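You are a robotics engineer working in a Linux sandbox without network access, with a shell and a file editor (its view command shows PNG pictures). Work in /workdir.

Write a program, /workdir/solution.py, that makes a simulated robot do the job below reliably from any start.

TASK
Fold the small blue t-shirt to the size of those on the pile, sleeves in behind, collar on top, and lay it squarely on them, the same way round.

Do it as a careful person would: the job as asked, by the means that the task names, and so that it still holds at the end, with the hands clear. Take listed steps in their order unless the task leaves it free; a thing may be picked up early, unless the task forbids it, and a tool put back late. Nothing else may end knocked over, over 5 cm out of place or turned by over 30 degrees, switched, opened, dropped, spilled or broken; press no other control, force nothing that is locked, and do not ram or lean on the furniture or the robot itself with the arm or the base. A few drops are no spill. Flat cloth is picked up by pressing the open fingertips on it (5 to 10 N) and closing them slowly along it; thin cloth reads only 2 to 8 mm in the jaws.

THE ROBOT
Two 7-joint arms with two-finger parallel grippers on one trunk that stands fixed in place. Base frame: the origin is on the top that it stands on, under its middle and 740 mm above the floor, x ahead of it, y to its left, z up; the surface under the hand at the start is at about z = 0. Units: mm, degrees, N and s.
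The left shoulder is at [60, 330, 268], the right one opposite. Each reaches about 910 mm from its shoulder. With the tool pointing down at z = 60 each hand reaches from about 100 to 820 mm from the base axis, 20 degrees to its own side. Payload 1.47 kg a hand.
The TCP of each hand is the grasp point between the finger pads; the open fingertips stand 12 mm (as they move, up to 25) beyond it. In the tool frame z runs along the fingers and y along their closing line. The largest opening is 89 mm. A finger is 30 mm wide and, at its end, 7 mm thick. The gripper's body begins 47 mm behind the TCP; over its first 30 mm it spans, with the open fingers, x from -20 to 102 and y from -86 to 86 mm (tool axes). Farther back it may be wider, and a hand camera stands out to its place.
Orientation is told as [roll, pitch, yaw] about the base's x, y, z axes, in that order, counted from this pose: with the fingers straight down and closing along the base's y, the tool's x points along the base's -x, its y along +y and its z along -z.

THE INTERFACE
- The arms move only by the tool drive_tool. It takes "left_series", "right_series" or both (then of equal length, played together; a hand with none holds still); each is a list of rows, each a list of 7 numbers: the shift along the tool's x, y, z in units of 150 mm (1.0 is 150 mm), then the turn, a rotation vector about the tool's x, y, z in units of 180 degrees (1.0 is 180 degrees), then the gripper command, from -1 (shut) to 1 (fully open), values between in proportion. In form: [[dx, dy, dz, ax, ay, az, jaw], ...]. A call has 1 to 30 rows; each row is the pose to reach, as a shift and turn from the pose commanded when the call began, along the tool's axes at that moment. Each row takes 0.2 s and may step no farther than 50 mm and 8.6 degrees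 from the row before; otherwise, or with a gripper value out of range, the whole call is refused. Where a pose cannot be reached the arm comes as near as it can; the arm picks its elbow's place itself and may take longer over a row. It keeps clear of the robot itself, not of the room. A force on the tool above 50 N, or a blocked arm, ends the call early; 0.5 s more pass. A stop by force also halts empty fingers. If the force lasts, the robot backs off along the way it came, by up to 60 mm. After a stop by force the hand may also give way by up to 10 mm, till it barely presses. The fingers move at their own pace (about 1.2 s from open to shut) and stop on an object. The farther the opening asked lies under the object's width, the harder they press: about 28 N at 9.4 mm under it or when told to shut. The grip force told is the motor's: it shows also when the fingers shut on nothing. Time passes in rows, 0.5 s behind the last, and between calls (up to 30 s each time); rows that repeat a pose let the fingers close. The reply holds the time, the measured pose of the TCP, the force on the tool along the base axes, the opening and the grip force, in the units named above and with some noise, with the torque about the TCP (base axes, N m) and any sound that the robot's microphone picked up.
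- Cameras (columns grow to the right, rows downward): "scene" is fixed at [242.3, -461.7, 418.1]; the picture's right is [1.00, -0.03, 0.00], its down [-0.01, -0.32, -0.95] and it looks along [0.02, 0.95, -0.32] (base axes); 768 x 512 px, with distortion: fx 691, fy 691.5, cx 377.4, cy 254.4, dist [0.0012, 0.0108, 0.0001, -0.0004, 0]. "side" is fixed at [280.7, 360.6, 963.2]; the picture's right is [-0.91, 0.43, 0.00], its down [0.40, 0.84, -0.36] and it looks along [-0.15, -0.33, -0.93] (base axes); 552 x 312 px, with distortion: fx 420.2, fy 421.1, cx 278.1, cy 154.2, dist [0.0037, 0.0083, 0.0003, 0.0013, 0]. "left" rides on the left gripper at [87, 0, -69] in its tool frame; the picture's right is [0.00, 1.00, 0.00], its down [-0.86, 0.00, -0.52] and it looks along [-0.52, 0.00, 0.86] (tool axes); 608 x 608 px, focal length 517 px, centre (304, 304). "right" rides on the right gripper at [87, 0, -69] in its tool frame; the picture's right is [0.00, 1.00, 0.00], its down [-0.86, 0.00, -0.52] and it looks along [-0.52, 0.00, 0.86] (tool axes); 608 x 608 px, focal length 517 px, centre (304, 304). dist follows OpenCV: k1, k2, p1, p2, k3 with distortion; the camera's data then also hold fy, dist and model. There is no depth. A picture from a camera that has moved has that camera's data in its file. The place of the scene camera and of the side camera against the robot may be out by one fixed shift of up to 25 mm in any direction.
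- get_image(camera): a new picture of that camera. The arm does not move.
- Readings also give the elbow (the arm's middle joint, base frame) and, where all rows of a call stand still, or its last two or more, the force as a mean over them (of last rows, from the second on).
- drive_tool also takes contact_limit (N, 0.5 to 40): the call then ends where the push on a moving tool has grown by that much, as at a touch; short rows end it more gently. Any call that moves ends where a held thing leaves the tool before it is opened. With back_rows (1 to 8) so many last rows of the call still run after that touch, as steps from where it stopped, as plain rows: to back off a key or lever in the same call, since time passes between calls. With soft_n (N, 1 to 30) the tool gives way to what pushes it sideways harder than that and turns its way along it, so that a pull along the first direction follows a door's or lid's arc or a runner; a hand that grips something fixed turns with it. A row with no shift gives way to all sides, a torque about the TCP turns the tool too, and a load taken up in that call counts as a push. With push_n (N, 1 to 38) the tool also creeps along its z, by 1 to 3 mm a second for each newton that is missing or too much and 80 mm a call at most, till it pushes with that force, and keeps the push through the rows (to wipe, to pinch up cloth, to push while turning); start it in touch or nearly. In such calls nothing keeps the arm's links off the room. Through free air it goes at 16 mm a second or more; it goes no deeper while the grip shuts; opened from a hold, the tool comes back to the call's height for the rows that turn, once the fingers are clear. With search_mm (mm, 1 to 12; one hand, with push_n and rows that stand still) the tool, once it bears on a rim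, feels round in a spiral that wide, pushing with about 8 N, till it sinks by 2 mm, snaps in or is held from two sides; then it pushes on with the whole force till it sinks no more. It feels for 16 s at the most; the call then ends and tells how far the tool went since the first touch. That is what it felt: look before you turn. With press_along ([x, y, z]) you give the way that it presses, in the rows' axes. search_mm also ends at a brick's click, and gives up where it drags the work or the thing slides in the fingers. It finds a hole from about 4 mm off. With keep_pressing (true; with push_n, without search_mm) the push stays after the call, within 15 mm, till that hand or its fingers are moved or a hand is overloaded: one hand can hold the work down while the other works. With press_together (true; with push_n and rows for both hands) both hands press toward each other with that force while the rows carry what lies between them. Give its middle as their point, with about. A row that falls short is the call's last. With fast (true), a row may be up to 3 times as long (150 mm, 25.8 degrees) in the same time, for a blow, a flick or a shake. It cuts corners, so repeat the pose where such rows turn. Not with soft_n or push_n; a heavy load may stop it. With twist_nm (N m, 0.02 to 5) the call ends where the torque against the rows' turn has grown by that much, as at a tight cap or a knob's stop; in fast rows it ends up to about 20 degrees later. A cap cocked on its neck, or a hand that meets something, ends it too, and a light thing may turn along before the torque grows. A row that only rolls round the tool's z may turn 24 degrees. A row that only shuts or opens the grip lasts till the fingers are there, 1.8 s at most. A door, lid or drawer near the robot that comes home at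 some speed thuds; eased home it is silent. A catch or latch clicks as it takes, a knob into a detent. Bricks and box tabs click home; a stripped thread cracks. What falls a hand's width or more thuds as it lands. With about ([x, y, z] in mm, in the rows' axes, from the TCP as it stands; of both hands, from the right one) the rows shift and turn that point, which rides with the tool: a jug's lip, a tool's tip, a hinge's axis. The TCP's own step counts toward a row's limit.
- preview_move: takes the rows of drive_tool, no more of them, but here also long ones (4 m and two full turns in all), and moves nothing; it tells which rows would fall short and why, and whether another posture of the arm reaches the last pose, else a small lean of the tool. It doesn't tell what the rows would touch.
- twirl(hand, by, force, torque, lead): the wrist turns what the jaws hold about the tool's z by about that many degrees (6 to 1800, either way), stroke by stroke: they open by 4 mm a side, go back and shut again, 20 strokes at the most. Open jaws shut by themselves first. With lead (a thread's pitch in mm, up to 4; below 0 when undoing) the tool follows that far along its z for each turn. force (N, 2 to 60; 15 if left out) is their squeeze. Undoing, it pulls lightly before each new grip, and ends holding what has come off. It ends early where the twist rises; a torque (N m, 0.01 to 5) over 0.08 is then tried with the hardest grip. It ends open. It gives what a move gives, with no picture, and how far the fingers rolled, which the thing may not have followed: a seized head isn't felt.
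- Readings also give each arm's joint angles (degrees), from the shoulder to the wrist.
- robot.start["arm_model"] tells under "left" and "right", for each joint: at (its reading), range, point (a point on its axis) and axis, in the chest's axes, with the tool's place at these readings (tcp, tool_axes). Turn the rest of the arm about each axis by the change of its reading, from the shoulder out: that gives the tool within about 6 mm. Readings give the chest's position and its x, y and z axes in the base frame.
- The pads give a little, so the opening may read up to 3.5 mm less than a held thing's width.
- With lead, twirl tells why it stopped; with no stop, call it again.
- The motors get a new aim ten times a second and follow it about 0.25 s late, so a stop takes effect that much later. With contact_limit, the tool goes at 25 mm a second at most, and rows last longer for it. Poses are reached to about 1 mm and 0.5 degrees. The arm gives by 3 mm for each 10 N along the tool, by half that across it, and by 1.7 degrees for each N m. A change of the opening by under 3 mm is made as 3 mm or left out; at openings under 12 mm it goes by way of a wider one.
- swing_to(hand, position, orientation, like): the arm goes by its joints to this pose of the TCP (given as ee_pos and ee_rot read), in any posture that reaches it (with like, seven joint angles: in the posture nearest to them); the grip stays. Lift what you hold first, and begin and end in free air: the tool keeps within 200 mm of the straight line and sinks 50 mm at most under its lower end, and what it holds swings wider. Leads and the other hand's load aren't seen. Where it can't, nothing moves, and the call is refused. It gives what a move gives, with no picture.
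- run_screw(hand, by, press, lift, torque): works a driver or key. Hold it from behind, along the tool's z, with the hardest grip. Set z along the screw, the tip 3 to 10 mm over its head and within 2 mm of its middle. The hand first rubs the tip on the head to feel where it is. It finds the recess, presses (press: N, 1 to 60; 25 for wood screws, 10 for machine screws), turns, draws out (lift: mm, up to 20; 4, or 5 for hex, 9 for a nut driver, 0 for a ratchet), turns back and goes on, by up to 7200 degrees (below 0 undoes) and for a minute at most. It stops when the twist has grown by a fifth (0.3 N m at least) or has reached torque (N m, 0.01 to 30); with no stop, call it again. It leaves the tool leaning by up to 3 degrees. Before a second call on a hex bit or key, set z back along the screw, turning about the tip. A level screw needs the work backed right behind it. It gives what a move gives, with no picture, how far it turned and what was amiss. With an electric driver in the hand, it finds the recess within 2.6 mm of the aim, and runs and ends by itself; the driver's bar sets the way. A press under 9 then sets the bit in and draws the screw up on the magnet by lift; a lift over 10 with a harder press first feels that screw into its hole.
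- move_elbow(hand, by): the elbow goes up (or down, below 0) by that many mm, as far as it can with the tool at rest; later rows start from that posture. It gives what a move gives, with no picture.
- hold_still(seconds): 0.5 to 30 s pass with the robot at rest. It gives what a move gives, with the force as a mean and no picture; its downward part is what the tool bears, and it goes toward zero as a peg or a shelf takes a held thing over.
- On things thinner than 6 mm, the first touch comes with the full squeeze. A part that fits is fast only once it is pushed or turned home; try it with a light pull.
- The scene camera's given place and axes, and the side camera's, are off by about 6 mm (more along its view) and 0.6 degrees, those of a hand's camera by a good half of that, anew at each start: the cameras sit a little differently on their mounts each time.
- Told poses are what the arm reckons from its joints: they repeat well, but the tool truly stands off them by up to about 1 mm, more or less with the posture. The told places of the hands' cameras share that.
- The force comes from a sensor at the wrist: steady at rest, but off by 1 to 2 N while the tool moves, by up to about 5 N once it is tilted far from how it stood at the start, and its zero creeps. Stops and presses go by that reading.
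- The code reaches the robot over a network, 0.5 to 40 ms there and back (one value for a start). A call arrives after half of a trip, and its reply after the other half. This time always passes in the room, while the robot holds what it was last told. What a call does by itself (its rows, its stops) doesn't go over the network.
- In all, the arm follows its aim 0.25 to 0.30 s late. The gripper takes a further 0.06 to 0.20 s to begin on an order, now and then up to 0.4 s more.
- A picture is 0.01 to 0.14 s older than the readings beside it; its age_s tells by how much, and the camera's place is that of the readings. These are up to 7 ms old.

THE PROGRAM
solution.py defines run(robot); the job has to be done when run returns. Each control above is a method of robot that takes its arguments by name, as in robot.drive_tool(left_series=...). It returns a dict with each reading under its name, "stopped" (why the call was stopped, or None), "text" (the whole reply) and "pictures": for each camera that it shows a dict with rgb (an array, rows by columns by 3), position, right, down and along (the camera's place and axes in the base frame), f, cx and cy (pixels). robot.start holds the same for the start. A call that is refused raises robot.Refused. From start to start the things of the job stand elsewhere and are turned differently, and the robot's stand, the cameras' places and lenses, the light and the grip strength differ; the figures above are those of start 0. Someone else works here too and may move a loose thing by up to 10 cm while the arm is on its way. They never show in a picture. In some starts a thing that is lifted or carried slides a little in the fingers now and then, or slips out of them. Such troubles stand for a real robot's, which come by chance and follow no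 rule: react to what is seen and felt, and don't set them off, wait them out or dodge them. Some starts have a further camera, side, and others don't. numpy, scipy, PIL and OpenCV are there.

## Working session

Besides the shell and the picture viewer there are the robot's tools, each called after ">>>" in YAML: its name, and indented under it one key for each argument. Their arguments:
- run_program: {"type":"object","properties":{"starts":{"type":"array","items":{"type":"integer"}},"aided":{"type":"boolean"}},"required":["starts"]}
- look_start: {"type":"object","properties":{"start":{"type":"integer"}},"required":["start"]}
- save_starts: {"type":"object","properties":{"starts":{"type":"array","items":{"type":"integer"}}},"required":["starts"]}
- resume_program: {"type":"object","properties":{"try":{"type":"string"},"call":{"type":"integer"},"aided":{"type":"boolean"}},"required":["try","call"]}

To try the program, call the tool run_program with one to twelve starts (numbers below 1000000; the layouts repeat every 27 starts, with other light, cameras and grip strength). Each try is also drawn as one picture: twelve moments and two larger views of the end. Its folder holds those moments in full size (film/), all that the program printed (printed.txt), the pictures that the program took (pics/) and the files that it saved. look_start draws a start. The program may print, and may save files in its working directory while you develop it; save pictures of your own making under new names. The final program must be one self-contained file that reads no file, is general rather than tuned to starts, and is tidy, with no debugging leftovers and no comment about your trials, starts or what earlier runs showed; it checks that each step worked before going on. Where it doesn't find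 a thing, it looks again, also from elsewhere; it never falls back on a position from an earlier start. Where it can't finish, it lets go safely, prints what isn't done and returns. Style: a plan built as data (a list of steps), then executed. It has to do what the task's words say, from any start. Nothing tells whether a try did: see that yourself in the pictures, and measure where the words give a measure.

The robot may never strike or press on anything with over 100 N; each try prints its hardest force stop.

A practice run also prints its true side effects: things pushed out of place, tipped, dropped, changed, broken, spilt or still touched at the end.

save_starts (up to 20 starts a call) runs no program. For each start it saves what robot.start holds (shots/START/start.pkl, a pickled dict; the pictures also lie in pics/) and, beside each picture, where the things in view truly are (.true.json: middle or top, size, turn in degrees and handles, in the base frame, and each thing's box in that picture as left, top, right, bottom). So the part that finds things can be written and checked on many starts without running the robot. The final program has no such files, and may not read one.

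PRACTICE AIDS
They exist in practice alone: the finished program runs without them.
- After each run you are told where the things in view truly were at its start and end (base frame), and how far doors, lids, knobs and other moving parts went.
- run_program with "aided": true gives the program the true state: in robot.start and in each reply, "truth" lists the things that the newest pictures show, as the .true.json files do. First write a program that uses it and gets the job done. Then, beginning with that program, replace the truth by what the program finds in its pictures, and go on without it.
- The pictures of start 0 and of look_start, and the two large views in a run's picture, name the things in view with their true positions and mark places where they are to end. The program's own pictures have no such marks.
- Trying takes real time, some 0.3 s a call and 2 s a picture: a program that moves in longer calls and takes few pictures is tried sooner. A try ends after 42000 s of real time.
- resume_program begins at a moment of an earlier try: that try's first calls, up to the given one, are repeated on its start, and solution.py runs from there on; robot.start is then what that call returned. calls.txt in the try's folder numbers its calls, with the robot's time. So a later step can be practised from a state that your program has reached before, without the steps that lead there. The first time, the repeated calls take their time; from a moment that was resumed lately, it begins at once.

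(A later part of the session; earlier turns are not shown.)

```bash
cd /workdir && cat job.py var.py dev.py
```

```text
PARKED = {hand: pose((310, 330 * SIDE[hand]), 480, 0, opening=OPEN) for hand in HANDS}
HIGH, CLOSE = 680.0, 480.0


class Pile:
    """A folded shirt's rectangle at the height of its top, with the frame at its collar."""

    def __init__(self, view, patch, height):
        self.height = height
        corners = cv2.boxPoints(cv2.minAreaRect(outline(patch).astype(np.float32))).astype(float)
        short, long = sorted((corners[1] - corners[0], corners[2] - corners[1]), key=norm)
        self.width, self.length, self.middle = norm(short), norm(long), corners.mean(0)
        self.fullness = patch.sum() * CELL ** 2 / (self.width * self.length)
        logo = patches(ndimage.binary_fill_holes(cv2.morphologyEx(view.logo(patch).astype(np.uint8), cv2.MORPH_CLOSE, disc(4))), 1200)
        self.logo = GRID[logo[0]].mean(0) if logo else None
        if logo and long @ (self.logo - self.middle) > 0:
            long = -long
        self.frame = Frame(self.middle + long / 2, heading(long))

    def corners(self, margin=0.0):
        u, v = self.width / 2 + margin, self.length + margin
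        return self.frame.to_table([(u, -margin), (u, v), (-u, v), (-u, -margin)])

    def shade(self, view):
        """The cells that the pile covers in a view of the table."""
        foot = self.corners(9)
        top = view.eye[:2] + (foot - view.eye[:2]) * view.eye[2] / (view.eye[2] - self.height)
        return filled(cv2.convexHull(np.vstack([foot, top]).astype(np.float32))[:, 0])


class Job:
    def __init__(self, robot):
        self.arms = Arms(robot)
        self.top = self.room = self.pile = self.frame = self.patch = self.shirt_at = None
        self.sites = {}
        self.face_up = False

    # Moving

    def move(self, paths, **options):
        stopped = self.arms.go(paths, **options)
        if stopped:
            raise Setback(stopped)

    def travel(self, goals):
        """Takes the empty hands to their goals, one after the other or by their own sides if they would meet."""
        at = dict(self.arms.at)
        goals = {**at, **goals}
        routes = [[goals]] + [[{**at, h: goals[h]}, goals] for h in HANDS] + [[PARKED, goals]]
        routes += [[PARKED, {**PARKED, h: goals[h]}, goals] for h in HANDS]

        def spare(route):
            stops = [at] + route
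            poses = {h: np.vstack([np.linspace(a[h], b[h], 16)[1:-1] for a, b in zip(stops, stops[1:])]) for h in HANDS}
            return min(self.room.ease_of_both(poses).min(), 12) - 2 * len(route)
        route = max(routes, key=spare) if self.room else [goals]
        self.move({h: [stop[h] for stop in route] for h in HANDS}, step=100, turn=22, fast=True)

    def pinch(self, goals, jaws=JAWS, thickness=4.0, force=6.0):
        """Presses the parted fingertips on the cloth and shuts them along it."""
        def backed(p, by):
            return changed(np.r_[p[:3] - by * axes_of(p)[:, 2], p[3:]], opening=jaws)
        self.travel({**PARKED, **{h: changed(backed(p, 20), z=p[2] + 110) for h, p in goals.items()}})
        self.move({h: backed(p, thickness + 7) for h, p in goals.items()}, step=40)
        self.move({h: [self.arms.at[h]] * 4 + [changed(self.arms.at[h], opening=0)] for h in goals}, push_n=force)
        self.check_hold(goals)

    def check_hold(self, hands):
        for hand in hands:
            if self.arms.opening(hand) < 1.0:
                raise Setback(f"the {hand} hand holds no cloth")

    def put_down(self, paths, step):
        """Carries the cloth along the paths, parts the fingers, brushes on and rises."""
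        self.move({h: [changed(p, opening=0) for p in path[:-1]] for h, path in paths.items()}, step=step)
        self.check_hold(paths)
        self.move({h: [path[-2], path[-1], changed(path[-1], z=path[-1][2] + 30), changed(path[-1], z=path[-1][2] + 110)]
                   for h, path in paths.items()}, step=42)

    def turn_over(self, fitted, step, **pinching):
        spare, paths = fitted
        print('FIT', round(spare), {h: np.round([p[0], p[-1]]).astype(int).tolist() for h, p in paths.items()})
        self.pinch({h: path[0] for h, path in paths.items()}, **pinching)
        self.put_down({h: path[1:] for h, path in paths.items()}, step)

    # Looking

    def look(self, xy, height):
        """A picture from straight above, by the hand of that side."""
        hand = "left" if xy[1] > 40 else "right"
        nearest, farthest = (300, 480) if height > CLOSE else (200, 600)
        x = np.clip(xy[0], nearest, min(farthest, self.room.wall - 110))
        self.travel({**PARKED, hand: eye([x, xy[1], height], 0, 0)})
        return self.arms.picture(hand)

    def look_at_whole(self, xy, z):
        """A close view that shows the whole patch of cloth next to xy."""
        for height in (CLOSE, CLOSE, HIGH):
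            view = View(self.look(xy, height), z)
            found = patches(view.cloth, 6000)
            if found:
                patch = min(found, key=lambda p: norm(GRID[p] - xy).min())
                middle = GRID[patch].mean(0)
                if view.whole(patch) and norm(middle - xy) < 45:
                    return view, patch
                xy = middle
        return None, None

    def find_shirt(self, height, z):
        """Looks for the shirt where it was last, then all over the table, until all of it has been seen."""
        views, xy = [], self.shirt_at
        elsewhere = [(380, 10), (380, 300), (380, -280)]
        for _ in range(7):
            views.append(View(self.look(xy, height), z))
            seen = np.any([v.seen for v in views], axis=0)
            found = patches(merged(views, [v.cloth & ~self.pile.shade(v) for v in views]), 9000)
            if not found and not elsewhere:
                break
            if not found:
                xy, height = elsewhere.pop(0), HIGH
                continue
            self.patch = ndimage.binary_fill_holes(found[0])
            self.shirt_at = GRID[self.patch].mean(0)
            cut = (depth_in(self.patch) > -5) & ~seen
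            if not cut.any() or len(views) > 3:
                self.face_up = merged(views, [v.logo(self.patch & v.cloth) for v in views]).sum() * CELL ** 2 > 250
                return
            xy, height = (GRID[cut].mean(0) + self.shirt_at) / 2, HIGH
        raise Setback("the shirt is not to be seen")

    def find_pile(self, xy):
        view, patch = self.look_at_whole(xy, self.pile.height if self.pile else 60.0)
        if view is None:
            return None
        pile = Pile(view, patch, self.pile.height if self.pile else 60.0)
        if pile.fullness < 0.85 or pile.logo is None:
            return None
        if self.pile:
            return pile
        aside = View(self.look(view.eye[:2] + [0, 110 if view.eye[1] < -150 or view.eye[1] > 40 else -110], CLOSE), 60.0)
        again = [Pile(aside, p, 60.0).logo for p in patches(aside.cloth, 6000)]
        shifts = [logo - pile.logo for logo in again if logo is not None and norm(logo - pile.logo) < 25]
        base = aside.eye[:2] - view.eye[:2]
        height = view.eye[2] - (view.eye[2] - 60.0) / (1 - shifts[0] @ base / (base @ base)) if shifts else 60.0
        view = View(view.picture, height)
        return Pile(view, min(patches(view.cloth, 6000), key=lambda p: norm(GRID[p] - pile.middle).min()), height)

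    # The steps

    def survey(self):
        wide = {"left": eye([380, 300, HIGH], 0, 0), "right": eye([380, -280, HIGH], 0, 0)}
        self.move({h: [changed(self.arms.at[h], xy=wide[h][:2] + [40, 0], z=420, spin=0.6 * self.arms.at[h][3]), wide[h]] for h in HANDS},
                  step=90, turn=20, fast=True)
        views = [View(self.arms.picture(hand), 0) for hand in HANDS]
        self.travel({"left": eye([380, 10, HIGH], 0, 0), "right": PARKED["right"]})
        views.append(View(self.arms.picture("left"), 0))
        cloth = np.any([v.cloth for v in views], axis=0) & np.all([v.cloth | ~v.seen for v in views], axis=0)
        found = patches(cloth, 3000)
        if not found:
            raise Setback("no cloth is to be seen")
        self.top = bare_top(views, cloth)
        self.room = Room(self.top, cloth, 70.0)
        found.sort(key=lambda p: GRID[p].mean(0)[1])
        for patch in found:
            self.pile = self.find_pile(GRID[patch].mean(0))
            if self.pile:
                break
        else:
            raise Setback("the pile is not to be seen")
        print('PILE', self.pile.middle, self.pile.frame.angle, self.pile.width, self.pile.length, self.pile.height, self.pile.fullness, 'wall', self.room.wall)
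        self.room = Room(self.top, filled(self.pile.corners(5)), self.pile.height + 5)
        loose = patches(cloth & ~filled(self.pile.corners(20)), 3000)
        self.shirt_at = GRID[loose[0]].mean(0) if loose else np.array([380.0, 10.0])

    def site(self, angle):
        """Where to spread the shirt with its collar pointing about that way."""
        if angle not in self.sites:
            self.sites[angle] = self.room.site(FOOTPRINT, lambda f: folding_merit(self.room, f), angle + np.arange(-60, 61, 15))
            print('SITE', self.sites[angle].origin, self.sites[angle].angle, np.array(folding_merit(self.room, self.sites[angle])))
        return self.sites[angle]

    def spread(self):
        """Lifts the shirt by two ends and lays it out, until it lies flat and face down where it can be folded."""
        laid = hem = None
        for lays in range(VAR.get('lays', 3) + 1):
            self.find_shirt(CLOSE if self.patch is None else HIGH, 5.0)
            self.frame, misfit = lying_open(self.patch)
            profile = Profile(self.patch, self.frame)
            sleeves = min(profile.side(side, np.arange(50, 216, 2.0)).max() for side in (1, -1)) - HALF_WIDTH
            print('STATE', self.patch.sum() * 4, 'up' if self.face_up else 'no logo', self.frame.origin, round(self.frame.angle), 'misfit', round(misfit, 2), 'sleeves', sleeves)
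            if misfit < 1 and not self.face_up and (sleeves > 22 or lays > 2) and min(folding_merit(self.room, self.frame)) > -15:
                return
            if lays == VAR.get('lays', 3):
                break
            ring, mostly_open = outline(self.patch), self.patch.sum() * CELL ** 2 > 0.8 * 2 * HALF_WIDTH * LENGTH
            hems = [(a, b) for _, a, b in straight_edges(ring) if laid is None or laid.from_table((a + b) / 2)[1] < HANG - 90]
            if misfit < 2:
                hem = end_corners(ring, self.frame.axes[1])
            elif hem and mostly_open and lays % 3:
                hem = end_corners(ring, laid.axes[1])
            elif hems:
                hem = hems[0]
            else:
                hem = end_corners(ring, -laid.axes[1]) if laid and lays % 4 else None
            laid = self.lay_out_by_hem(*hem, face_known=self.face_up or mostly_open) if hem else self.lay_out_by_tips(ring)
        raise Setback("the shirt does not lie flat")

    def lay_out_by_tips(self, ring):
        """Takes two tips that lie well apart."""
        def merit(pair):
            return -abs(norm(pair[0][0] - pair[1][0]) - 320) - 0.3 * (pair[0][2] + pair[1][2])
        for pair in sorted(combinations(tips(ring, widest=160), 2), key=merit, reverse=True):
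            grips = [pose(place + 20 * inward, 0, heading(inward)) for place, inward, _ in pair]
            spare, paths, _ = max(self.lifts(grips, self.site(0)), key=lambda lift: lift[0])
            if spare > -10:
                print('TIPS', pair[0][0], pair[1][0], spare)
                self.pinch({h: path[0] for h, path in paths.items()}, jaws=50, thickness=8)
                return self.lay_out(paths, self.site(0), 400)
        raise Setback("no two ends of the shirt are within reach")

    def lay_out_by_hem(self, first, second, face_known):
        """Takes the hem by its corners and, as far as the face is known, lays the shirt face down."""
        along, depth = unit(second - first), depth_in(self.patch)
        inward = turned(along, 90)
        grips = []
        for corner, way in ((first, along), (second, -along)):
            for offset in range(21, 50, 4):
                line = corner + offset * way + np.arange(-25, 40)[:, None] * inward
                edge = line[np.argmax(sample(depth, line) > 0)]
                if sample(depth, edge + BITE * inward) > 12:
                    break
            grips.append(pose(edge + INSET * inward, 0, heading(way)))
        choices = []
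        for angle in (0, 180):
            if not choices or max(choice[0] for choice in choices) < -10:
                site = self.site(angle)
                for spare, paths, swing in self.lifts(grips, site):
                    turns_over = turned(inward, swing) @ site.axes[1] > 0
                    wrong_face = face_known and turns_over != self.face_up
                    choices.append((min(spare, lay_merit(self.room, site, HEM_GRIP)) - 40 * wrong_face, spare, paths, site))
        _, spare, paths, site = max(choices, key=lambda choice: choice[0])
        print('HEM', first, second, round(site.angle), spare)
        if spare < -20:
            return self.lay_out_by_tips(outline(self.patch))
        self.pinch({h: path[0] for h, path in paths.items()})
        return self.lay_out(paths, site, 2 * HALF_WIDTH + 10)

    def lifts(self, grips, site):
        """The two ways to lift two grips to hang over the site, each turned to face the other: (room to spare, paths, swing)."""
        for left, right in (grips, grips[::-1]):
            line, width = heading(left - right), norm((left - right)[:2])
            swing = wrap(site.angle + 90 - line) if abs(wrap(site.angle)) < 90 else wrap(site.angle - 90 - line)
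            middle, above = (left + right)[:2] / 2, site.to_table((0, 170))
            paths = {}
            for hand, grip in zip(HANDS, (left, right)):
                facing = wrap(line + 90 + 90 * SIDE[hand] - grip[3])
                paths[hand] = [pose(middle + t * (above - middle) + SIDE[hand] * width / 2 * toward(line + t * swing), z,
                                    grip[3] + t * (swing + facing)) for t, z in ((0, 0), (0.15, 120), (0.6, 290), (1, HANG + 50))]
            yield *self.room.fit(paths), swing

    def lay_out(self, lift, site, widest):
        """Lifts the pinched shirt, draws it taut and lays it on the site."""
        self.move({hand: path[1:] for hand, path in lift.items()})
        self.check_hold(HANDS)
        at = self.arms.at
        line = at["left"][:2] - at["right"][:2]
        slack = max(widest - norm(line), 10) / 2
        taut = self.arms.go({h: changed(at[h], xy=at[h][:2] + SIDE[h] * slack * unit(line)) for h in HANDS}, step=10, contact_limit=2.0)
        self.check_hold(HANDS)
        tip = {h: at[h][:3] + FINGERTIP * axes_of(at[h])[:, 2] for h in HANDS}
        width = norm(tip["left"] - tip["right"]) - (VAR.get('relax', 8) if taut else 0)
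        spare, paths = self.room.fit(lay_paths(site, width), at)
        while spare < 0 and width > HEM_GRIP + 10:
            width -= 20
            spare, paths = self.room.fit(lay_paths(site, width), at)
        print('LAY', round(norm(line)), round(width), spare)
        self.put_down(paths, 48)
        self.shirt_at = site.to_table((0, 235))
        return site

    def fold_side(self, side):
        profile, crease = Profile(self.patch, self.frame), self.pile.width / 2 + VAR.get('wide', 0)
        hem = profile.bottom(side * (HALF_WIDTH - 25))
        corner = np.array([profile.side(side, hem - 30), hem])
        v = np.arange(60, 216, 2.0)
        out = profile.side(side, v)
        shows = out.max() > HALF_WIDTH + 22
        middle = v[out > max(out.max() - 55, HALF_WIDTH + 20)].mean() if shows else 130.0
        sleeve = np.array([profile.side(side, middle), middle])
        print('SIDE', side, 'crease', crease, 'sleeve', sleeve, 'corner', corner)
        self.turn_over(fit_side(self.room, self.frame, side, crease, sleeve, CUFF if shows else sleeve, corner), 30)
        self.shirt_at = self.frame.to_table((0, 230))
        self.find_shirt(HIGH, 6.0)
        self.frame = settled(self.patch, self.frame, {-1: HALF_WIDTH} if side > 0 else {1: None, -1: None})
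        self.report()

    def report(self):
        p = Profile(self.patch, self.frame); v = np.array([50, 100, 150, 200, 260, 320, 380, 420]); u = np.arange(-80, 81, 20)
        print('FRAME', self.frame.origin, round(self.frame.angle, 1), 'L', p.side(1, v), 'R', p.side(-1, v), 'top', p.top(u), 'bottom', p.bottom(u))

    def fold_hem(self):
        profile = Profile(self.patch, self.frame)
        v = profile.bottom(0) - 30
        across = [side * (profile.side(side, v) - 24) for side in (1, -1)]
        if VAR.get('one_hand'):
            across = [np.mean(across)]
        paths = hem_paths(self.frame, [(u, profile.bottom(u)) for u in across], self.pile.length - 3)
        fitted = self.room.best_fit(*paths) if len(paths) == 2 else max((self.room.fit({h: paths[0]}) for h in HANDS), key=lambda f: f[0])
        self.turn_over(fitted, 36, thickness=10, force=8)
        self.shirt_at = self.frame.to_table((0, 115))
        self.find_shirt(CLOSE, 12.0)
        self.frame = settled(self.patch, self.frame, {1: None, -1: None}, (60, 190))
        self.report()

    def stack(self):
        profile, frame = Profile(self.patch, self.frame), self.frame
        self.pile = pile = self.find_pile(self.pile.middle) or self.pile
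        v = np.arange(60, 190, 10)
        u = np.median(profile.side(1, v) - profile.side(-1, v)) / 2
        top, bottom = profile.top(u), np.median(profile.bottom(u + np.arange(-60, 61, 10)))
        shift, bite, z = (pile.length - bottom) / 2, VAR.get('bite', 44), pile.height
        jaws = bite + 14
        if VAR.get('by_fold'):
            hang = bottom - bite
            take = frame.path([(u, bottom - bite + jaws / 2, 0), (u, bottom - 0.7 * hang, 0.75 * hang), (u, 30, z + hang + 50)], 90, lets_go=False)
            course = [(shift + 5, z + hang + 45), (shift, z + hang - 5), (shift + 0.62 * hang, z + 0.52 * hang), (shift + hang + 5, z + 22)]
        else:
            hang = bottom - top - bite
            take = frame.path([(u, top + bite - jaws / 2, 0), (u, top + 0.7 * hang, 0.75 * hang), (u, bottom - 30, z + hang + 50)], 90, lets_go=False)
            end = bottom + shift
            course = [(end - 8, z + hang + 45), (end - 8, z + hang - 5), (end - 8 - 0.62 * hang, z + 0.52 * hang), (end - hang - 3, z + 22)]
        fits = []
        for hand in HANDS:
            for half_turn in (180, -180):
                give = pile.frame.path([(0, v, z) for v, z in course], 90)
                spin = take[0][3] + wrap(pile.frame.angle - frame.angle) + half_turn
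                spare, paths = self.room.fit({hand: take + [changed(p, spin=spin) for p in give]})
                fits.append((spare - 10 * (hand == "left"), paths))
        spare, paths = max(fits, key=lambda fitted: fitted[0])
        (hand, path), = paths.items()
        print('STACK', round(spare), hand, top, bottom, np.round(path).astype(int).tolist())
        self.pinch({hand: path[0]}, jaws=jaws, thickness=16, force=8)
        self.move({hand: path[1:4]}, step=40)
        self.arms.picture('scene')
        self.put_down({hand: path[4:]}, 25)
        self.look(pile.middle, CLOSE)
        self.arms.picture('scene')


PLAN = [
    ("find the shirt and the pile", Job.survey, ()),
    ("spread the shirt out face down", Job.spread, ()),
    ("fold one side and its sleeve in", Job.fold_side, (1,)),
    ("fold the other side and its sleeve in", Job.fold_side, (-1,)),
    ("fold the hem up", Job.fold_hem, ()),
    ("lay the shirt on the pile", Job.stack, ()),
]


def run(robot):
    job = Job(robot)
    for name, step, arguments in PLAN:
        print('STEP', name)
        step(job, *arguments)

VARIANTS = {24: {}, 12: {'bite': 34}, 18: {}, 21: {'by_fold': 1}, 22: {'one_hand': 1}, 3: {'by_fold': 1, 'one_hand': 1}, 8: {'by_fold': 1, 'bite': 34},
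            2: {'bite': 34, 'one_hand': 1}, 9: {}, 15: {}, 0: {}, 5: {}}


import pickle, time, sys, traceback, builtins
np.set_printoptions(precision=1, suppress=True, linewidth=220)
_LOG = open('log.txt', 'w')
def print(*a, **k):
    _LOG.write(' '.join(map(str, a)) + '\n'); _LOG.flush()
class Spy:
    def __init__(s, robot):
        s.r = robot; s.start = robot.start; s.Refused = robot.Refused; s.t0 = time.time(); s.n = 0; s.last = robot.start; s.truth = robot.start.get('truth')
    def caller(s):
        f = sys._getframe(2)
        while f.f_code.co_name in ('go', 'picture', 'move', 'call', '<listcomp>', '<dictcomp>', 'carry', 'look', 'look_at_whole'): f = f.f_back
        return f.f_code.co_name
    def shirt(s):
        for t in s.truth or []:
            if t['name'].startswith('small'): return t
    def __getattr__(s, name):
        def call(**k):
            tag = s.caller(); rep = getattr(s.r, name)(**k)
            if name == 'preview_move': return rep
            s.n += 1; s.truth = rep.get('truth') or s.truth
            if name == 'get_image':
                P = rep['pictures'][k['camera']]
                P2 = dict(P, truth=rep.get('truth'), state={a: b for a, b in s.last.items() if a[:4] in ('left', 'righ')})
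                pickle.dump(P2, open(f'v_{s.n:03d}_{tag}_{k["camera"]}.pkl', 'wb'))
                print(f'#{s.n} pic {tag} {k["camera"]}'); return rep
            L = s.last = rep; r = lambda v: '[' + ' '.join(f'{x:.0f}' for x in v) + ']'
            rows = len(k.get('left_series') or k.get('right_series') or [])
            print(f"#{s.n} [{time.time()-s.t0:.0f}s t={L['time_s']:.1f}] {tag} n={rows}", *[f"{h[0]}:{r(L[h+'_ee_pos'][:2])[:-1]} {L[h+'_ee_pos'][2]}] {r(L[h+'_ee_rot'])} F{L[h+'_ft_force']} o{L[h+'_opening']} g{L[h+'_gripper_force']}" for h in HANDS if h + '_series' in k or name != 'drive_tool'])
            if L['stopped']: print('    STOP', L['stopped'][:150])
            for line in L['text'].split('\n'):
                if 'out of reach' in line or 'sound' in line or 'heard' in line: print('    NOTE', line[:220])
            t = s.shirt()
            if t and rep.get('truth'): print('      T', *[r(p) for p in t['own_corners'] + [t['neck']]], t['lies_open'], t['top_z'], 'q', r(L['left_joint angles']), r(L['right_joint angles']))
            return rep
        return call
_run = run
LAYOUT = {(292, 147): 0, (250, -51): 1, (351, -131): 2, (343, 5): 3, (369, -155): 4, (401, 285): 5, (298, 57): 6, (333, 174): 7, (296, 68): 8, (403, 135): 9, (346, -134): 10, (419, 197): 11, (313, -3): 12, (337, 72): 13, (309, 172): 14, (162, 74): 15, (298, 129): 16, (383, -79): 17, (321, 2): 18, (357, 3): 19, (444, 148): 20, (300, -40): 21, (327, 69): 22, (338, 233): 23, (325, 50): 24, (323, -122): 25, (345, 76): 26}
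VAR = {}
def run(robot):
    try:
        T = robot.start.get('truth'); k = T and LAYOUT.get(tuple(int(x) for x in T[0]['centre'][:2]))
        VAR.update(globals().get('VARIANTS', {}).get(k, {})); print('LAYOUT', k, VAR)
        _run(Spy(robot))
    except BaseException:
        print('CRASH', traceback.format_exc()); builtins.print(traceback.format_exc()[-300:])
```

```bash
cd /workdir && ls runs | tail -30 && ls runs/011_start18 | head -50 && cat runs/011_start18/log.txt | cut -c1-260 | head -120; cat stg.py; cat sm.py
```

```text
009_start33
009_start34
009_start35
009_start36
009_start37
009_start42
010_start0
010_start12
010_start15
010_start18
010_start2
010_start21
010_start22
010_start24
010_start3
010_start5
010_start8
010_start9
011_start0
011_start12
011_start15
011_start18
011_start2
011_start21
011_start22
011_start24
011_start3
011_start5
011_start8
011_start9
calls.txt
film
film.png
log.txt
pics
printed.txt
solution.py
v_002_survey_left.pkl
v_003_survey_right.pkl
v_005_survey_left.pkl
v_007_find_pile_right.pkl
v_009_find_pile_right.pkl
v_011_find_shirt_right.pkl
v_020_find_shirt_right.pkl
v_029_find_shirt_right.pkl
v_036_find_shirt_right.pkl
v_043_find_shirt_right.pkl
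v_050_find_shirt_right.pkl
v_052_find_pile_right.pkl
v_058_stack_scene.pkl
v_062_stack_right.pkl
v_063_stack_scene.pkl
LAYOUT 18 {}
STEP find the shirt and the pile
#1 [5s t=2.6] survey n=10 l:[341 300 576.1] [-0 31 -180] F[0.1, 0.0, -0.2] o88.9 g0.1 r:[341 -280 576.4] [-0 31 180] F[0.0, 0.0, 0.3] o88.9 g0.1
      T [340 3 1] [286 42 1] [251 66 5] [411 -38 1] [274 107 1] 0.24 73.0 q [-9 -46 6 105 6 89 -1] [5 -44 4 105 -2 88 9]
#2 pic survey left
#3 pic survey right
#4 [11s t=4.1] travel n=3 l:[341 10 575.4] [-0 31 180] F[0.0, -0.3, 0.2] o88.9 g0.0 r:[310 -330 480.5] [-0 0 180] F[-0.4, -0.1, 0.2] o88.9 g0.1
      T [340 3 1] [286 42 1] [251 66 5] [411 -38 1] [274 107 1] 0.24 73.0 q [-22 -30 52 80 8 92 33] [6 -35 -3 105 -2 110 3]
#5 pic survey left
#6 [17s t=5.8] travel n=4 l:[309 330 479.9] [0 0 180] F[0.2, -0.3, 0.2] o88.9 g0.0 r:[237 -373 375.1] [-0 31 -180] F[0.0, 0.1, 0.4] o88.9 g0.1
      T [340 3 1] [286 42 1] [251 66 5] [411 -38 1] [274 107 1] 0.24 73.0 q [-12 -35 6 105 4 110 -6] [2 -88 -8 152 -8 85 -2]
#7 pic find_pile right
#8 [21s t=6.9] travel n=2 l:[309 330 480.1] [0 -0 -180] F[0.1, -0.2, 0.0] o88.9 g0.1 r:[236 -263 375.6] [0 31 180] F[0.2, -0.1, 0.3] o88.9 g0.1
      T [340 3 1] [286 42 1] [251 66 5] [411 -38 1] [274 107 1] 0.24 73.0 q [-12 -35 6 105 4 110 -5] [5 -86 11 151 7 84 10]
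#9 pic find_pile right
PILE [ 285.8 -363. ] 26.507425705008217 179.7753774647194 216.05148390152507 47.57647260875257 0.9275828091231881 wall 786.0
STEP spread the shirt out face down
#10 [26s t=9.0] travel n=3 l:[309 330 480.0] [0 -0 -180] F[0.3, -0.2, -0.1] o88.9 g0.1 r:[270 8 376.5] [0 31 180] F[-0.1, -0.3, 0.2] o88.9 g0.1
      T [340 3 1] [286 42 1] [251 66 5] [411 -38 1] [274 107 1] 0.24 73.0 q [-12 -35 6 105 4 110 -6] [-9 -59 52 124 26 72 34]
#11 pic find_shirt right
STATE 32900 no logo [192.1 -70.3] -148 misfit 50.44 sleeves -40.0
SITE [605.2 -48.8] 0.6149109154338634 [11.5 21.8 22.5 25. ]
TIPS [229.2 110.3] [437.3 -49.7] 25.0
#12 [43s t=14.1] travel n=5 l:[244 98 133.8] [-0 -0 139] F[0.4, -0.5, 0.2] o49.5 g0.1 r:[421 -39 134.2] [-0 0 147] F[-0.1, 0.1, 0.0] o50.3 g0.1
      T [340 3 1] [286 42 1] [251 66 5] [411 -38 1] [274 107 1] 0.24 73.0 q [11 -35 42 158 28 53 -11] [-65 -31 98 124 38 57 44]
#13 [61s t=15.4] pinch n=3 l:[245 98 39.4] [-0 -0 139] F[0.1, -0.3, 0.5] o49.5 g0.1 r:[420 -38 39.0] [-0 0 147] F[-0.2, 0.2, 0.2] o50.3 g0.0
      T [340 3 1] [286 42 1] [251 66 4] [411 -38 1] [273 109 1] 0.24 72.0 q [3 -13 54 163 24 27 -6] [-78 -39 116 126 50 47 37]
#14 [245s t=18.8] pinch n=5 l:[245 97 26.6] [-0 0 139] F[-0.6, 0.9, 5.9] o4.3 g23.7 r:[422 -39 28.6] [0 0 148] F[-0.4, -0.2, 4.5] o6.2 g17.0
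      T [340 3 1] [286 42 1] [253 69 1] [412 -32 2] [260 96 1] 0.22 69.0 q [-1 -9 57 164 19 22 -2] [-79 -40 117 126 52 46 36]
#15 [390s t=21.5] lay_out n=11 l:[436 63 484.8] [0 0 91] F[0.0, -0.4, -0.6] o3.9 g24.2 r:[437 -164 484.1] [-0 -0 91] F[0.1, 0.4, -0.3] o5.9 g15.9
      T [455 -208 213] [463 14 115] [457 60 303] [438 -154 458] [441 51 452] 0.15 486.0 q [7 7 32 66 -4 108 -51] [-70 -26 65 78 25 111 92]
#16 [481s t=23.4] lay_out n=9 l:[435 86 485.2] [0 0 91] F[0.3, -1.6, -0.7] o3.9 g23.7 r:[438 -188 484.0] [0 -0 91] F[-0.1, 1.2, -0.1] o5.9 g16.3
    STOP stopped in row 4 (right hand): the force on the tool changed by as much as was asked; the commanded pose now lies on the row's line, as far along as t
      T [437 -227 209] [445 33 113] [451 81 307] [438 -178 458] [438 71 454] 0.12 486.0 q [5 3 30 70 -2 107 -55] [-70 -25 63 80 24 111 89]
LAY 223 265 11.5
#17 [731s t=28.9] put_down n=20 l:[202 81 34.7] [0 0 90] F[0.6, -1.1, 1.1] o3.9 g23.6 r:[214 -188 36.3] [13 0 91] F[-0.1, 1.0, 0.3] o5.9 g15.5
      T [433 -253 6] [542 37 10] [340 92 34] [209 -178 9] [210 66 8] 0.64 40.0 q [22 -12 43 166 20 24 -44] [-3 -25 48 170 38 45 98]
#18 [830s t=31.8] put_down n=6 l:[167 80 143.7] [0 0 90] F[0.2, -0.3, 0.0] o30.0 g0.1 r:[176 -183 147.2] [9 9 92] F[0.2, -0.5, 0.2] o30.0 g0.1
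      T [429 -253 8] [540 37 10] [334 91 32] [191 -184 22] [188 59 30] 0.7 38.0 q [33 -41 35 161 27 57 -44] [18 -51 32 164 23 77 118]
#19 [835s t=33.3] travel n=5 l:[311 330 480.3] [0 -0 180] F[0.0, -0.1, 0.1] o88.9 g0.1 r:[331 -51 575.4] [0 31 -180] F[-0.3, 0.3, 0.4] o88.9 g0.1
      T [429 -253 8] [540 37 10] [334 91 32] [191 -184 22] [188 59 30] 0.7 38.0 q [-9 -34 5 105 3 110 -5] [26 -22 24 88 -15 92 46]
#20 pic find_shirt right
STATE 101316 up [147.7  16.3] 160 misfit 18.16 sleeves 0.0
HEM [ 429.9 -243.9] [534.6  37.8] 1 23.75
#21 [842s t=35.4] travel n=6 l:[522 18 133.2] [-0 0 -111] F[-0.2, -0.2, -0.2] o42.5 g0.0 r:[439 -222 134.9] [0 5 70] F[0.1, 0.0, 0.5] o41.7 g0.0
      T [429 -253 8] [540 37 10] [334 91 32] [191 -184 22] [188 59 30] 0.7 38.0 q [-1 28 41 103 -22 58 118] [-1 -5 18 138 -4 50 130]
#22 [851s t=36.5] pinch n=3 l:[522 19 34.8] [-0 -0 -111] F[-0.1, -0.1, 0.0] o42.5 g0.1 r:[440 -221 36.0] [-0 5 70] F[0.0, 0.2, 0.2] o41.7 g0.0
      T [429 -253 8] [540 37 10] [334 91 32] [191 -184 22] [188 59 30] 0.7 38.0 q [3 38 34 106 -28 46 122] [-0 10 17 142 -13 32 138]
#23 [927s t=39.1] pinch n=5 l:[522 18 27.4] [-0 -0 -111] F[-1.1, 0.0, 5.8] o3.5 g23.8 r:[440 -222 27.7] [-0 5 70] F[-1.0, -0.6, 6.7] o3.9 g24.1
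      T [435 -253 11] [526 27 14] [347 98 28] [207 -196 22] [180 49 24] 0.69 37.0 q [4 38 34 106 -29 45 122] [-0 11 17 142 -14 31 139]
#24 [1014s t=42.0] lay_out n=11 l:[432 79 483.9] [-0 0 -90] F[0.2, -0.7, -0.1] o3.5 g23.2 r:[438 -180 485.7] [0 0 90] F[-0.2, -0.1, 0.2] o3.9 g24.3
      T [443 -209 466] [432 89 471] [437 145 125] [402 -218 126] [444 -35 54] 0.13 483.0 q [-3 4 40 70 -2 107 126] [1 -6 18 80 2 106 110]
#25 [1052s t=43.3] lay_out n=4 l:[432 87 484.3] [-0 -0 -90] F[0.0, -1.6, -0.4] o3.5 g23.9 r:[438 -188 485.4] [0 0 90] F[-0.1, 1.3, -0.1] o3.9 g23.7
    STOP stopped in row 3 (right hand): the force on the tool changed by as much as was asked; the commanded pose now lies on the row's line, as far along as t
      T [443 -217 465] [433 98 472] [446 143 125] [429 -214 124] [454 -31 58] 0.12 483.0 q [-4 2 39 72 -1 107 125] [1 -7 18 80 2 106 108]
LAY 259 268 11.5
#26 [1192s t=47.9] put_down n=20 l:[205 83 33.1] [0 0 -89] F[0.6, -0.7, 2.1] o3.5 g23.5 r:[213 -188 36.9] [13 -0 91] F[0.3, 0.9, 0.0] o3.5 g24.1
      T [213 -217 15] [206 93 20] [518 154 1] [499 -225 1] [601 -32 2] 0.85 35.0 q [12 -14 54 165 26 25 133] [17 -21 25 172 26 41 107]
#27 [1238s t=50.2] put_down n=6 l:[169 82 142.6] [0 0 -89] F[0.2, -0.5, -0.2] o29.6 g0.0 r:[175 -185 147.4] [9 9 91] F[0.1, 0.0, 0.2] o29.6 g0.1
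      T [184 -211 15] [170 88 11] [518 154 1] [499 -225 1] [601 -32 2] 0.91 35.0 q [27 -44 40 161 31 59 132] [23 -49 27 165 19 76 122]
#28 [1242s t=51.8] travel n=5 l:[309 331 480.6] [0 0 180] F[0.1, -0.2, -0.1] o88.9 g0.2 r:[332 -52 576.1] [-0 31 -180] F[0.3, -0.5, 0.4] o88.9 g0.1
      T [184 -211 15] [170 88 11] [518 154 1] [499 -225 1] [601 -32 2] 0.91 35.0 q [44 -40 -21 104 -14 113 22] [33 -21 19 87 -17 93 48]
#29 pic find_shirt right
STATE 132572 no logo [604.2 -24.1] 4 misfit 0.44 sleeves 44.0
STEP fold one side and its sleeve in
SIDE 1 crease 89.8876887323597 sleeve [193. 122.] corner [157. 427.]
FIT 25 {'left': [[470, 154, 24, 4, 0, 0, 0], [457, -71, 40, 4, 0, 0, 30]], 'right': [[188, 99, 24, 184, 0, 0, 0], [198, -47, 38, 184, 0, 0, 30]]}
#30 [1251s t=54.5] travel n=9 l:[472 156 134.1] [-0 0 -176] F[0.3, -0.3, -0.2] o41.7 g0.0 r:[188 98 132.6] [0 -0 4] F[0.1, -0.4, 0.0] o41.7 g0.0
      T [184 -211 15] [170 88 11] [518 154 1] [499 -225 1] [601 -32 2] 0.91 35.0 q [50 3 -28 130 2 47 26] [64 3 9 130 -1 47 -110]
#31 [1263s t=55.6] pinch n=3 l:[471 156 35.6] [-0 0 -176] F[0.4, -0.4, 0.1] o41.7 g0.1 r:[189 98 33.6] [0 0 4] F[-0.3, -0.2, 0.0] o41.7 g0.0
      T [184 -211 15] [170 88 11] [518 154 1] [499 -225 1] [601 -32 2] 0.91 35.0 q [47 17 -24 134 12 32 18] [67 16 6 134 -3 31 -108]
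#32 [1384s t=58.0] pinch n=5 l:[473 155 27.6] [0 0 -176] F[-0.3, -0.3, 6.1] o2.7 g24.4 r:[189 99 26.9] [0 -0 4] F[0.1, -1.1, 5.3] o2.7 g23.9
      T [173 -193 15] [168 99 10] [511 171 2] [497 -226 2] [596 -28 2] 0.91 31.0 q [46 18 -23 134 14 30 17] [67 17 6 134 -4 30 -108]
#33 [1595s t=60.8] put_down n=11 l:[454 -35 38.3] [-0 -0 -176] F[0.1, -0.2, 0.4] o2.7 g24.1 r:[195 -13 37.1] [-0 0 4] F[0.1, 0.0, 0.3] o2.7 g23.7
      T [177 -201 15] [173 -14 20] [483 -20 30] [497 -226 2] [591 -21 2] 0.71 38.0 q [56 29 -15 112 11 40 39] [62 0 5 154 -0 26 -116]
#34 [1693s t=62.9] put_down n=5 l:[456 -70 147.3] [-0 -0 -176] F[-0.2, -0.1, -0.1] o29.6 g0.1 r:[197 -49 146.9] [0 0 4] F[-0.1, -0.1, 0.0] o29.6 g0.1
      T [176 -201 15] [178 -33 15] [495 -54 22] [497 -226 2] [591 -22 2] 0.72 40.0 q [60 23 -17 101 8 57 44] [60 -25 4 155 2 50 -121]
#35 [1708s t=66.1] travel n=9 l:[312 328 481.2] [-0 -0 -180] F[0.1, 0.0, 0.0] o88.9 g0.1 r:[336 -40 574.9] [0 31 180] F[-0.4, -0.2, 0.1] o88.5 g0.0
      T [176 -201 15] [178 -33 15] [495 -54 22] [497 -226 2] [591 -22 2] 0.72 40.0 q [52 -41 -24 103 -17 114 26] [6 -24 36 86 -6 90 41]
#36 pic find_shirt right
FRAME [592.9 -18.8] 3.1 L [83. 83. 85. 89. 89. 91. 85. 79.] R [123. 197. 209. 157. 157. 155. 155. 155.] top [29. 19.  5.  9.  7.  7.  1. 13. 39.] bottom [435. 433. 433. 433. 433. 433. 433. 431. 407.]
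STEP fold the other side and its sleeve in
SIDE -1 crease 89.8876887323597 sleeve [213. 137.] corner [155. 431.]
FIT 25 {'left': [[190, -189, 24, -177, 0, 0, 0], [183, -47, 38, -177, 0, 0, 30]], 'right': [[467, -232, 24, 3, 0, 0, 0], [441, 10, 40, 3, 0, 0, 30]]}
#37 [1717s t=69.5] travel n=9 l:[191 -189 133.4] [0 0 3] F[0.2, -0.1, 0.5] o41.7 g0.1 r:[466 -233 133.3] [0 -0 -177] F[-0.1, 0.0, 0.0] o42.5 g0.0
      T [176 -201 15] [178 -33 15] [495 -54 22] [497 -226 2] [591 -22 2] 0.72 40.0 q [100 20 -26 109 12 54 -109] [4 -2 10 136 0 46 10]
#38 [1747s t=71.4] pinch n=3 l:[189 -188 34.5] [0 1 3] F[0.1, -0.2, 0.3] o41.7 g0.1 r:[466 -233 34.8] [0 -0 -177] F[0.1, 0.0, 0.0] o42.5 g0.1
      T [176 -201 15] [178 -33 15] [495 -54 22] [496 -227 1] [591 -22 2] 0.71 40.0 q [97 31 -23 112 18 41 -114] [4 12 9 140 -4 29 13]
#39 [1816s t=73.8] pinch n=5 l:[189 -189 26.9] [0 0 3] F[0.6, 1.1, 5.3] o3.1 g23.6 r:[467 -232 27.8] [-0 -0 -177] F[-1.5, 0.9, 6.0] o3.1 g23.8
      T [173 -190 17] [175 -47 15] [492 -58 21] [495 -241 6] [588 -27 2] 0.71 40.0 q [97 32 -22 112 18 40 -113] [4 13 9 140 -4 28 13]
#40 [1927s t=77.3] put_down n=11 l:[185 -81 35.9] [0 0 3] F[0.1, -0.4, 0.5] o3.1 g24.2 r:[442 -27 37.8] [0 -0 -177] F[-0.1, 0.0, 0.4] o2.7 g24.1
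      T [169 -82 26] [175 -44 15] [488 -46 16] [460 -42 27] [588 -26 2] 0.49 41.0 q [99 14 -25 137 12 30 -113] [22 22 17 124 -11 35 43]
#41 [1989s t=79.6] put_down n=5 l:[183 -46 145.1] [0 0 3] F[-0.1, -0.5, -0.4] o30.0 g0.1 r:[440 10 147.6] [0 -0 -177] F[0.3, 0.0, 0.0] o30.0 g0.0
      T [174 -42 14] [172 -30 14] [490 -40 14] [454 -27 34] [588 -25 2] 0.5 44.0 q [103 -9 -31 140 -6 48 -100] [23 14 20 115 -6 53 43]
#42 [1996s t=82.2] travel n=9 l:[311 331 476.7] [0 -0 -180] F[0.2, -0.6, -0.1] o88.5 g0.0 r:[324 -30 573.4] [0 31 180] F[0.1, -0.1, 0.0] o88.9 g0.2
      T [174 -42 14] [172 -30 14] [490 -40 14] [454 -27 34] [588 -25 2] 0.5 44.0 q [38 -38 -19 105 -12 112 19] [24 -20 28 85 -15 93 49]
#43 pic find_shirt right
FRAME [590.5 -19.5] 2.6 L [83. 85. 87. 87. 89. 87. 77. 69.] R [81. 87. 87. 87. 89. 87. 85. 81.] top [45. 17.  7. 13.  9.  7. -1. 15. 39.] bottom [431. 435. 431. 433. 433. 435. 435. 435. 367.]
STEP fold the hem up
FIT 22 {'left': [[161, 12, 25, 89, 0, -5, 0], [579, 29, 48, 93, 0, 0, 30]], 'right': [[168, -96, 24, -87, 0, 0, 0], [578, -81, 53, -87, 9, 9, 30]]}
#44 [2003s t=84.7] travel n=5 l:[162 15 132.3] [-0 -5 -90] F[0.1, -0.2, 0.1] o42.1 g0.2 r:[167 -95 131.5] [-0 0 92] F[-0.1, -0.2, 0.1] o42.1 g0.0
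      T [174 -42 14] [172 -30 14] [490 -40 14] [454 -27 34] [588 -25 2] 0.5 44.0 q [22 -33 50 155 36 49 133] [25 -47 43 164 35 60 126]
#45 [2036s t=86.7] pinch n=3 l:[162 15 39.8] [-0 -5 -90] F[0.1, -0.1, 0.1] o42.5 g0.1 r:[167 -96 38.5] [-0 0 92] F[0.0, 0.1, 0.1] o42.1 g0.1
      T [174 -42 14] [172 -30 14] [490 -40 14] [454 -27 34] [588 -25 2] 0.5 44.0 q [8 -10 69 160 30 21 139] [19 -25 58 169 43 32 124]
#46 [2109s t=89.1] pinch n=5 l:[162 12 29.2] [0 -5 -90] F[0.0, 0.9, 8.2] o3.1 g24.3 r:[168 -95 29.0] [-0 0 92] F[1.1, -0.6, 8.4] o3.9 g24.0
      T [160 -44 16] [158 -32 15] [476 -36 14] [440 -24 34] [574 -18 2] 0.49 44.0 q [0 -5 75 160 20 17 146] [16 -22 61 169 42 28 125]
#47 [2250s t=93.4] put_down n=15 l:[543 28 48.9] [-0 0 -87] F[-0.2, -0.4, 0.1] o3.1 g23.7 r:[541 -83 51.2] [-10 -8 93] F[-0.3, 0.0, 0.2] o3.5 g24.1
      T [544 -30 48] [546 -25 29] [492 -41 5] [481 -19 32] [578 -19 2] 0.26 48.0 q [-1 39 38 102 -31 49 144] [-3 26 29 123 -19 23 126]
#48 [2306s t=95.6] put_down n=5 l:[578 30 157.6] [-0 0 -87] F[0.2, -0.2, -0.2] o30.4 g0.1 r:[577 -81 160.8] [-10 -8 93] F[0.1, -0.3, -0.3] o29.6 g0.0
      T [561 -28 4] [548 -22 3] [492 -41 6] [475 -18 33] [578 -19 2] 0.26 43.0 q [-2 35 41 89 -25 65 138] [-7 19 34 112 -9 40 118]
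#49 [2313s t=98.2] travel n=6 l:[312 331 480.0] [0 -0 -180] F[-0.1, -0.4, 0.2] o88.9 g0.1 r:[438 -25 373.0] [0 31 180] F[0.0, 0.0, 0.4] o88.5 g0.0
      T [561 -28 4] [548 -22 3] [492 -41 6] [475 -18 33] [578 -19 2] 0.26 43.0 q [-16 -35 8 104 5 110 -7] [0 -22 40 119 -8 54 45]
#50 pic find_shirt right
FRAME [580.8 -21. ] 2.5 L [  91.   91.   91.   95. -299. -299. -299. -299.] R [  83.   85.   83.   87. -299. -299. -299. -299.] top [19. 15.  5. 11.  9.  9.  5.  9. 29.] bottom [213. 215. 213. 215. 217. 217. 217. 215. 215.]
STEP lay the shirt on the pile
#51 [2319s t=100.5] travel n=4 l:[310 332 480.3] [0 -0 -180] F[0.1, -0.4, 0.2] o88.9 g0.1 r:[248 -364 374.7] [0 31 -180] F[0.1, -0.1, 0.3] o88.5 g0.1
      T [561 -28 4] [548 -22 3] [492 -41 6] [475 -18 33] [578 -19 2] 0.26 43.0 q [-16 -35 8 105 5 110 -8] [9 -86 -8 152 -11 83 5]
#52 pic find_pile right
STACK 21 right 9.0 215.0 [[557, -19, 24, -88, 0, 0, 0], [458, -23, 146, -88, 0, 0, 0], [396, -26, 284, -88, 0, 0, 0], [197, -407, 279, 116, 0, 0, 0], [200, -411, 232, 116, -9, 9, 0], [287, -363, 156, 116, 0, 0, 0], [343, -337, 99, 116, -13, 0, 30], [364, -321,
#53 [2329s t=103.2] travel n=6 l:[311 331 480.1] [0 -0 -180] F[0.3, -0.3, 0.0] o88.9 g0.0 r:[556 -20 133.4] [0 0 93] F[-0.2, 0.0, 0.0] o58.5 g0.1
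"""stg.py RUN first last scale starts...: the shirt after each step in its own metric crop (rows = starts)"""
import sys,glob,pickle
exec(open('/workdir/base.py').read())
def crop(P,c,half,s,z=6,ang=0):
    v,u=np.indices((int(2*half[0]*s),int(2*half[1]*s)))
    xy=c+turned(np.dstack([half[0]-v/s,half[1]-u/s]),ang)
    im=cv2.remap(P['rgb'],project(P,np.dstack([xy,u*0+z])).astype(np.float32),None,cv2.INTER_CUBIC)
    im=(255*np.clip(im/255.*1.3,0,1)**0.85).astype(np.uint8)
    for t in P.get('truth') or []:
        if t['name'].startswith('small'):
            for p,l in zip(t['own_corners']+[t['neck']],'hHsSN'):
                d=turned(np.array(p[:2])-c,-ang); q=(int((half[1]-d[1])*s),int((half[0]-d[0])*s)); cv2.circle(im,q,2,(255,255,0),-1); cv2.putText(im,l,(q[0]+3,q[1]),0,0.4,(255,255,0),1)
    return im
def centre(P):
    b,br=blueness(P['rgb'],1); m=((b>0.1)&~FINGERS&(br>25)).astype(np.uint8); l,n=ndimage.label(cv2.morphologyEx(m,cv2.MORPH_OPEN,disc(3)))
    i=min(range(1,n+1),key=lambda i:norm(np.array(ndimage.center_of_mass(l==i))-304)+(1e3 if (l==i).sum()<4000 else 0)); pts=on_plane(P,np.argwhere(l==i)[:,::-1],5); return (pts.min(0)+pts.max(0))/2
if __name__=='__main__':
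    run,a,b,s=sys.argv[1],int(sys.argv[2]),int(sys.argv[3]),float(sys.argv[4]); rows=[]
    for st in sys.argv[5:]:
        fs=sorted(glob.glob(f'/workdir/runs/{run}_start{st}/v_*find_shirt*'))[a:b]; ims=[]
        for f in fs:
            P=pickle.load(open(f,'rb')); im=crop(P,centre(P),(255,255),s); cv2.putText(im,f"{st} #{f.split('/')[-1][2:5]}",(4,14),0,0.5,(255,0,0),1); ims.append(im)
        ims+=[np.zeros((int(510*s),int(510*s),3),np.uint8)]*(b-a-len(ims)); rows.append(np.hstack(ims))
    cv2.imwrite('/workdir/tmp/s.png',np.vstack(rows)[...,::-1])
"""sm.py RUN starts: one-line digest of each log"""
import sys,re
for s in sys.argv[2:]:
    out=[]
    for l in open(f'/workdir/runs/{sys.argv[1]}_start{s}/log.txt'):
        l=l.strip()
        if re.match(r'#.* pinch n=5',l): out.append('('+' '.join(f'z{a} o{b}' for a,b in re.findall(r' ([\d.]+)\] \[[^\]]*\] F\[[^\]]*\] o([\d.-]+)',l))+')')
        elif l[:4]=='STEP': out.append('|')
        elif l[:5]=='STATE': out.append('m'+l.split('misfit ')[1].replace(' sleeves ','/'))
        elif l[:4]=='FIT ': out.append('F'+l.split()[1])
        elif l[:4] in('HEM ','TIPS'): out.append(l[0])
        elif l[:4]=='LAY ': out.append('L'+l.split()[2]+':'+l.split()[3][:4])
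        elif l[:4] in('NOTE','STOP') and 'changed by as much' not in l: out.append('!!'+re.sub(r'out of reach, approached as far as the arm can: row \d+','',l)[5:120])
        elif l[:7]=='SETBACK' or 'Setback:' in l: out.append('<<'+l[-70:]+'>>')
    print(s,' '.join(out))
```

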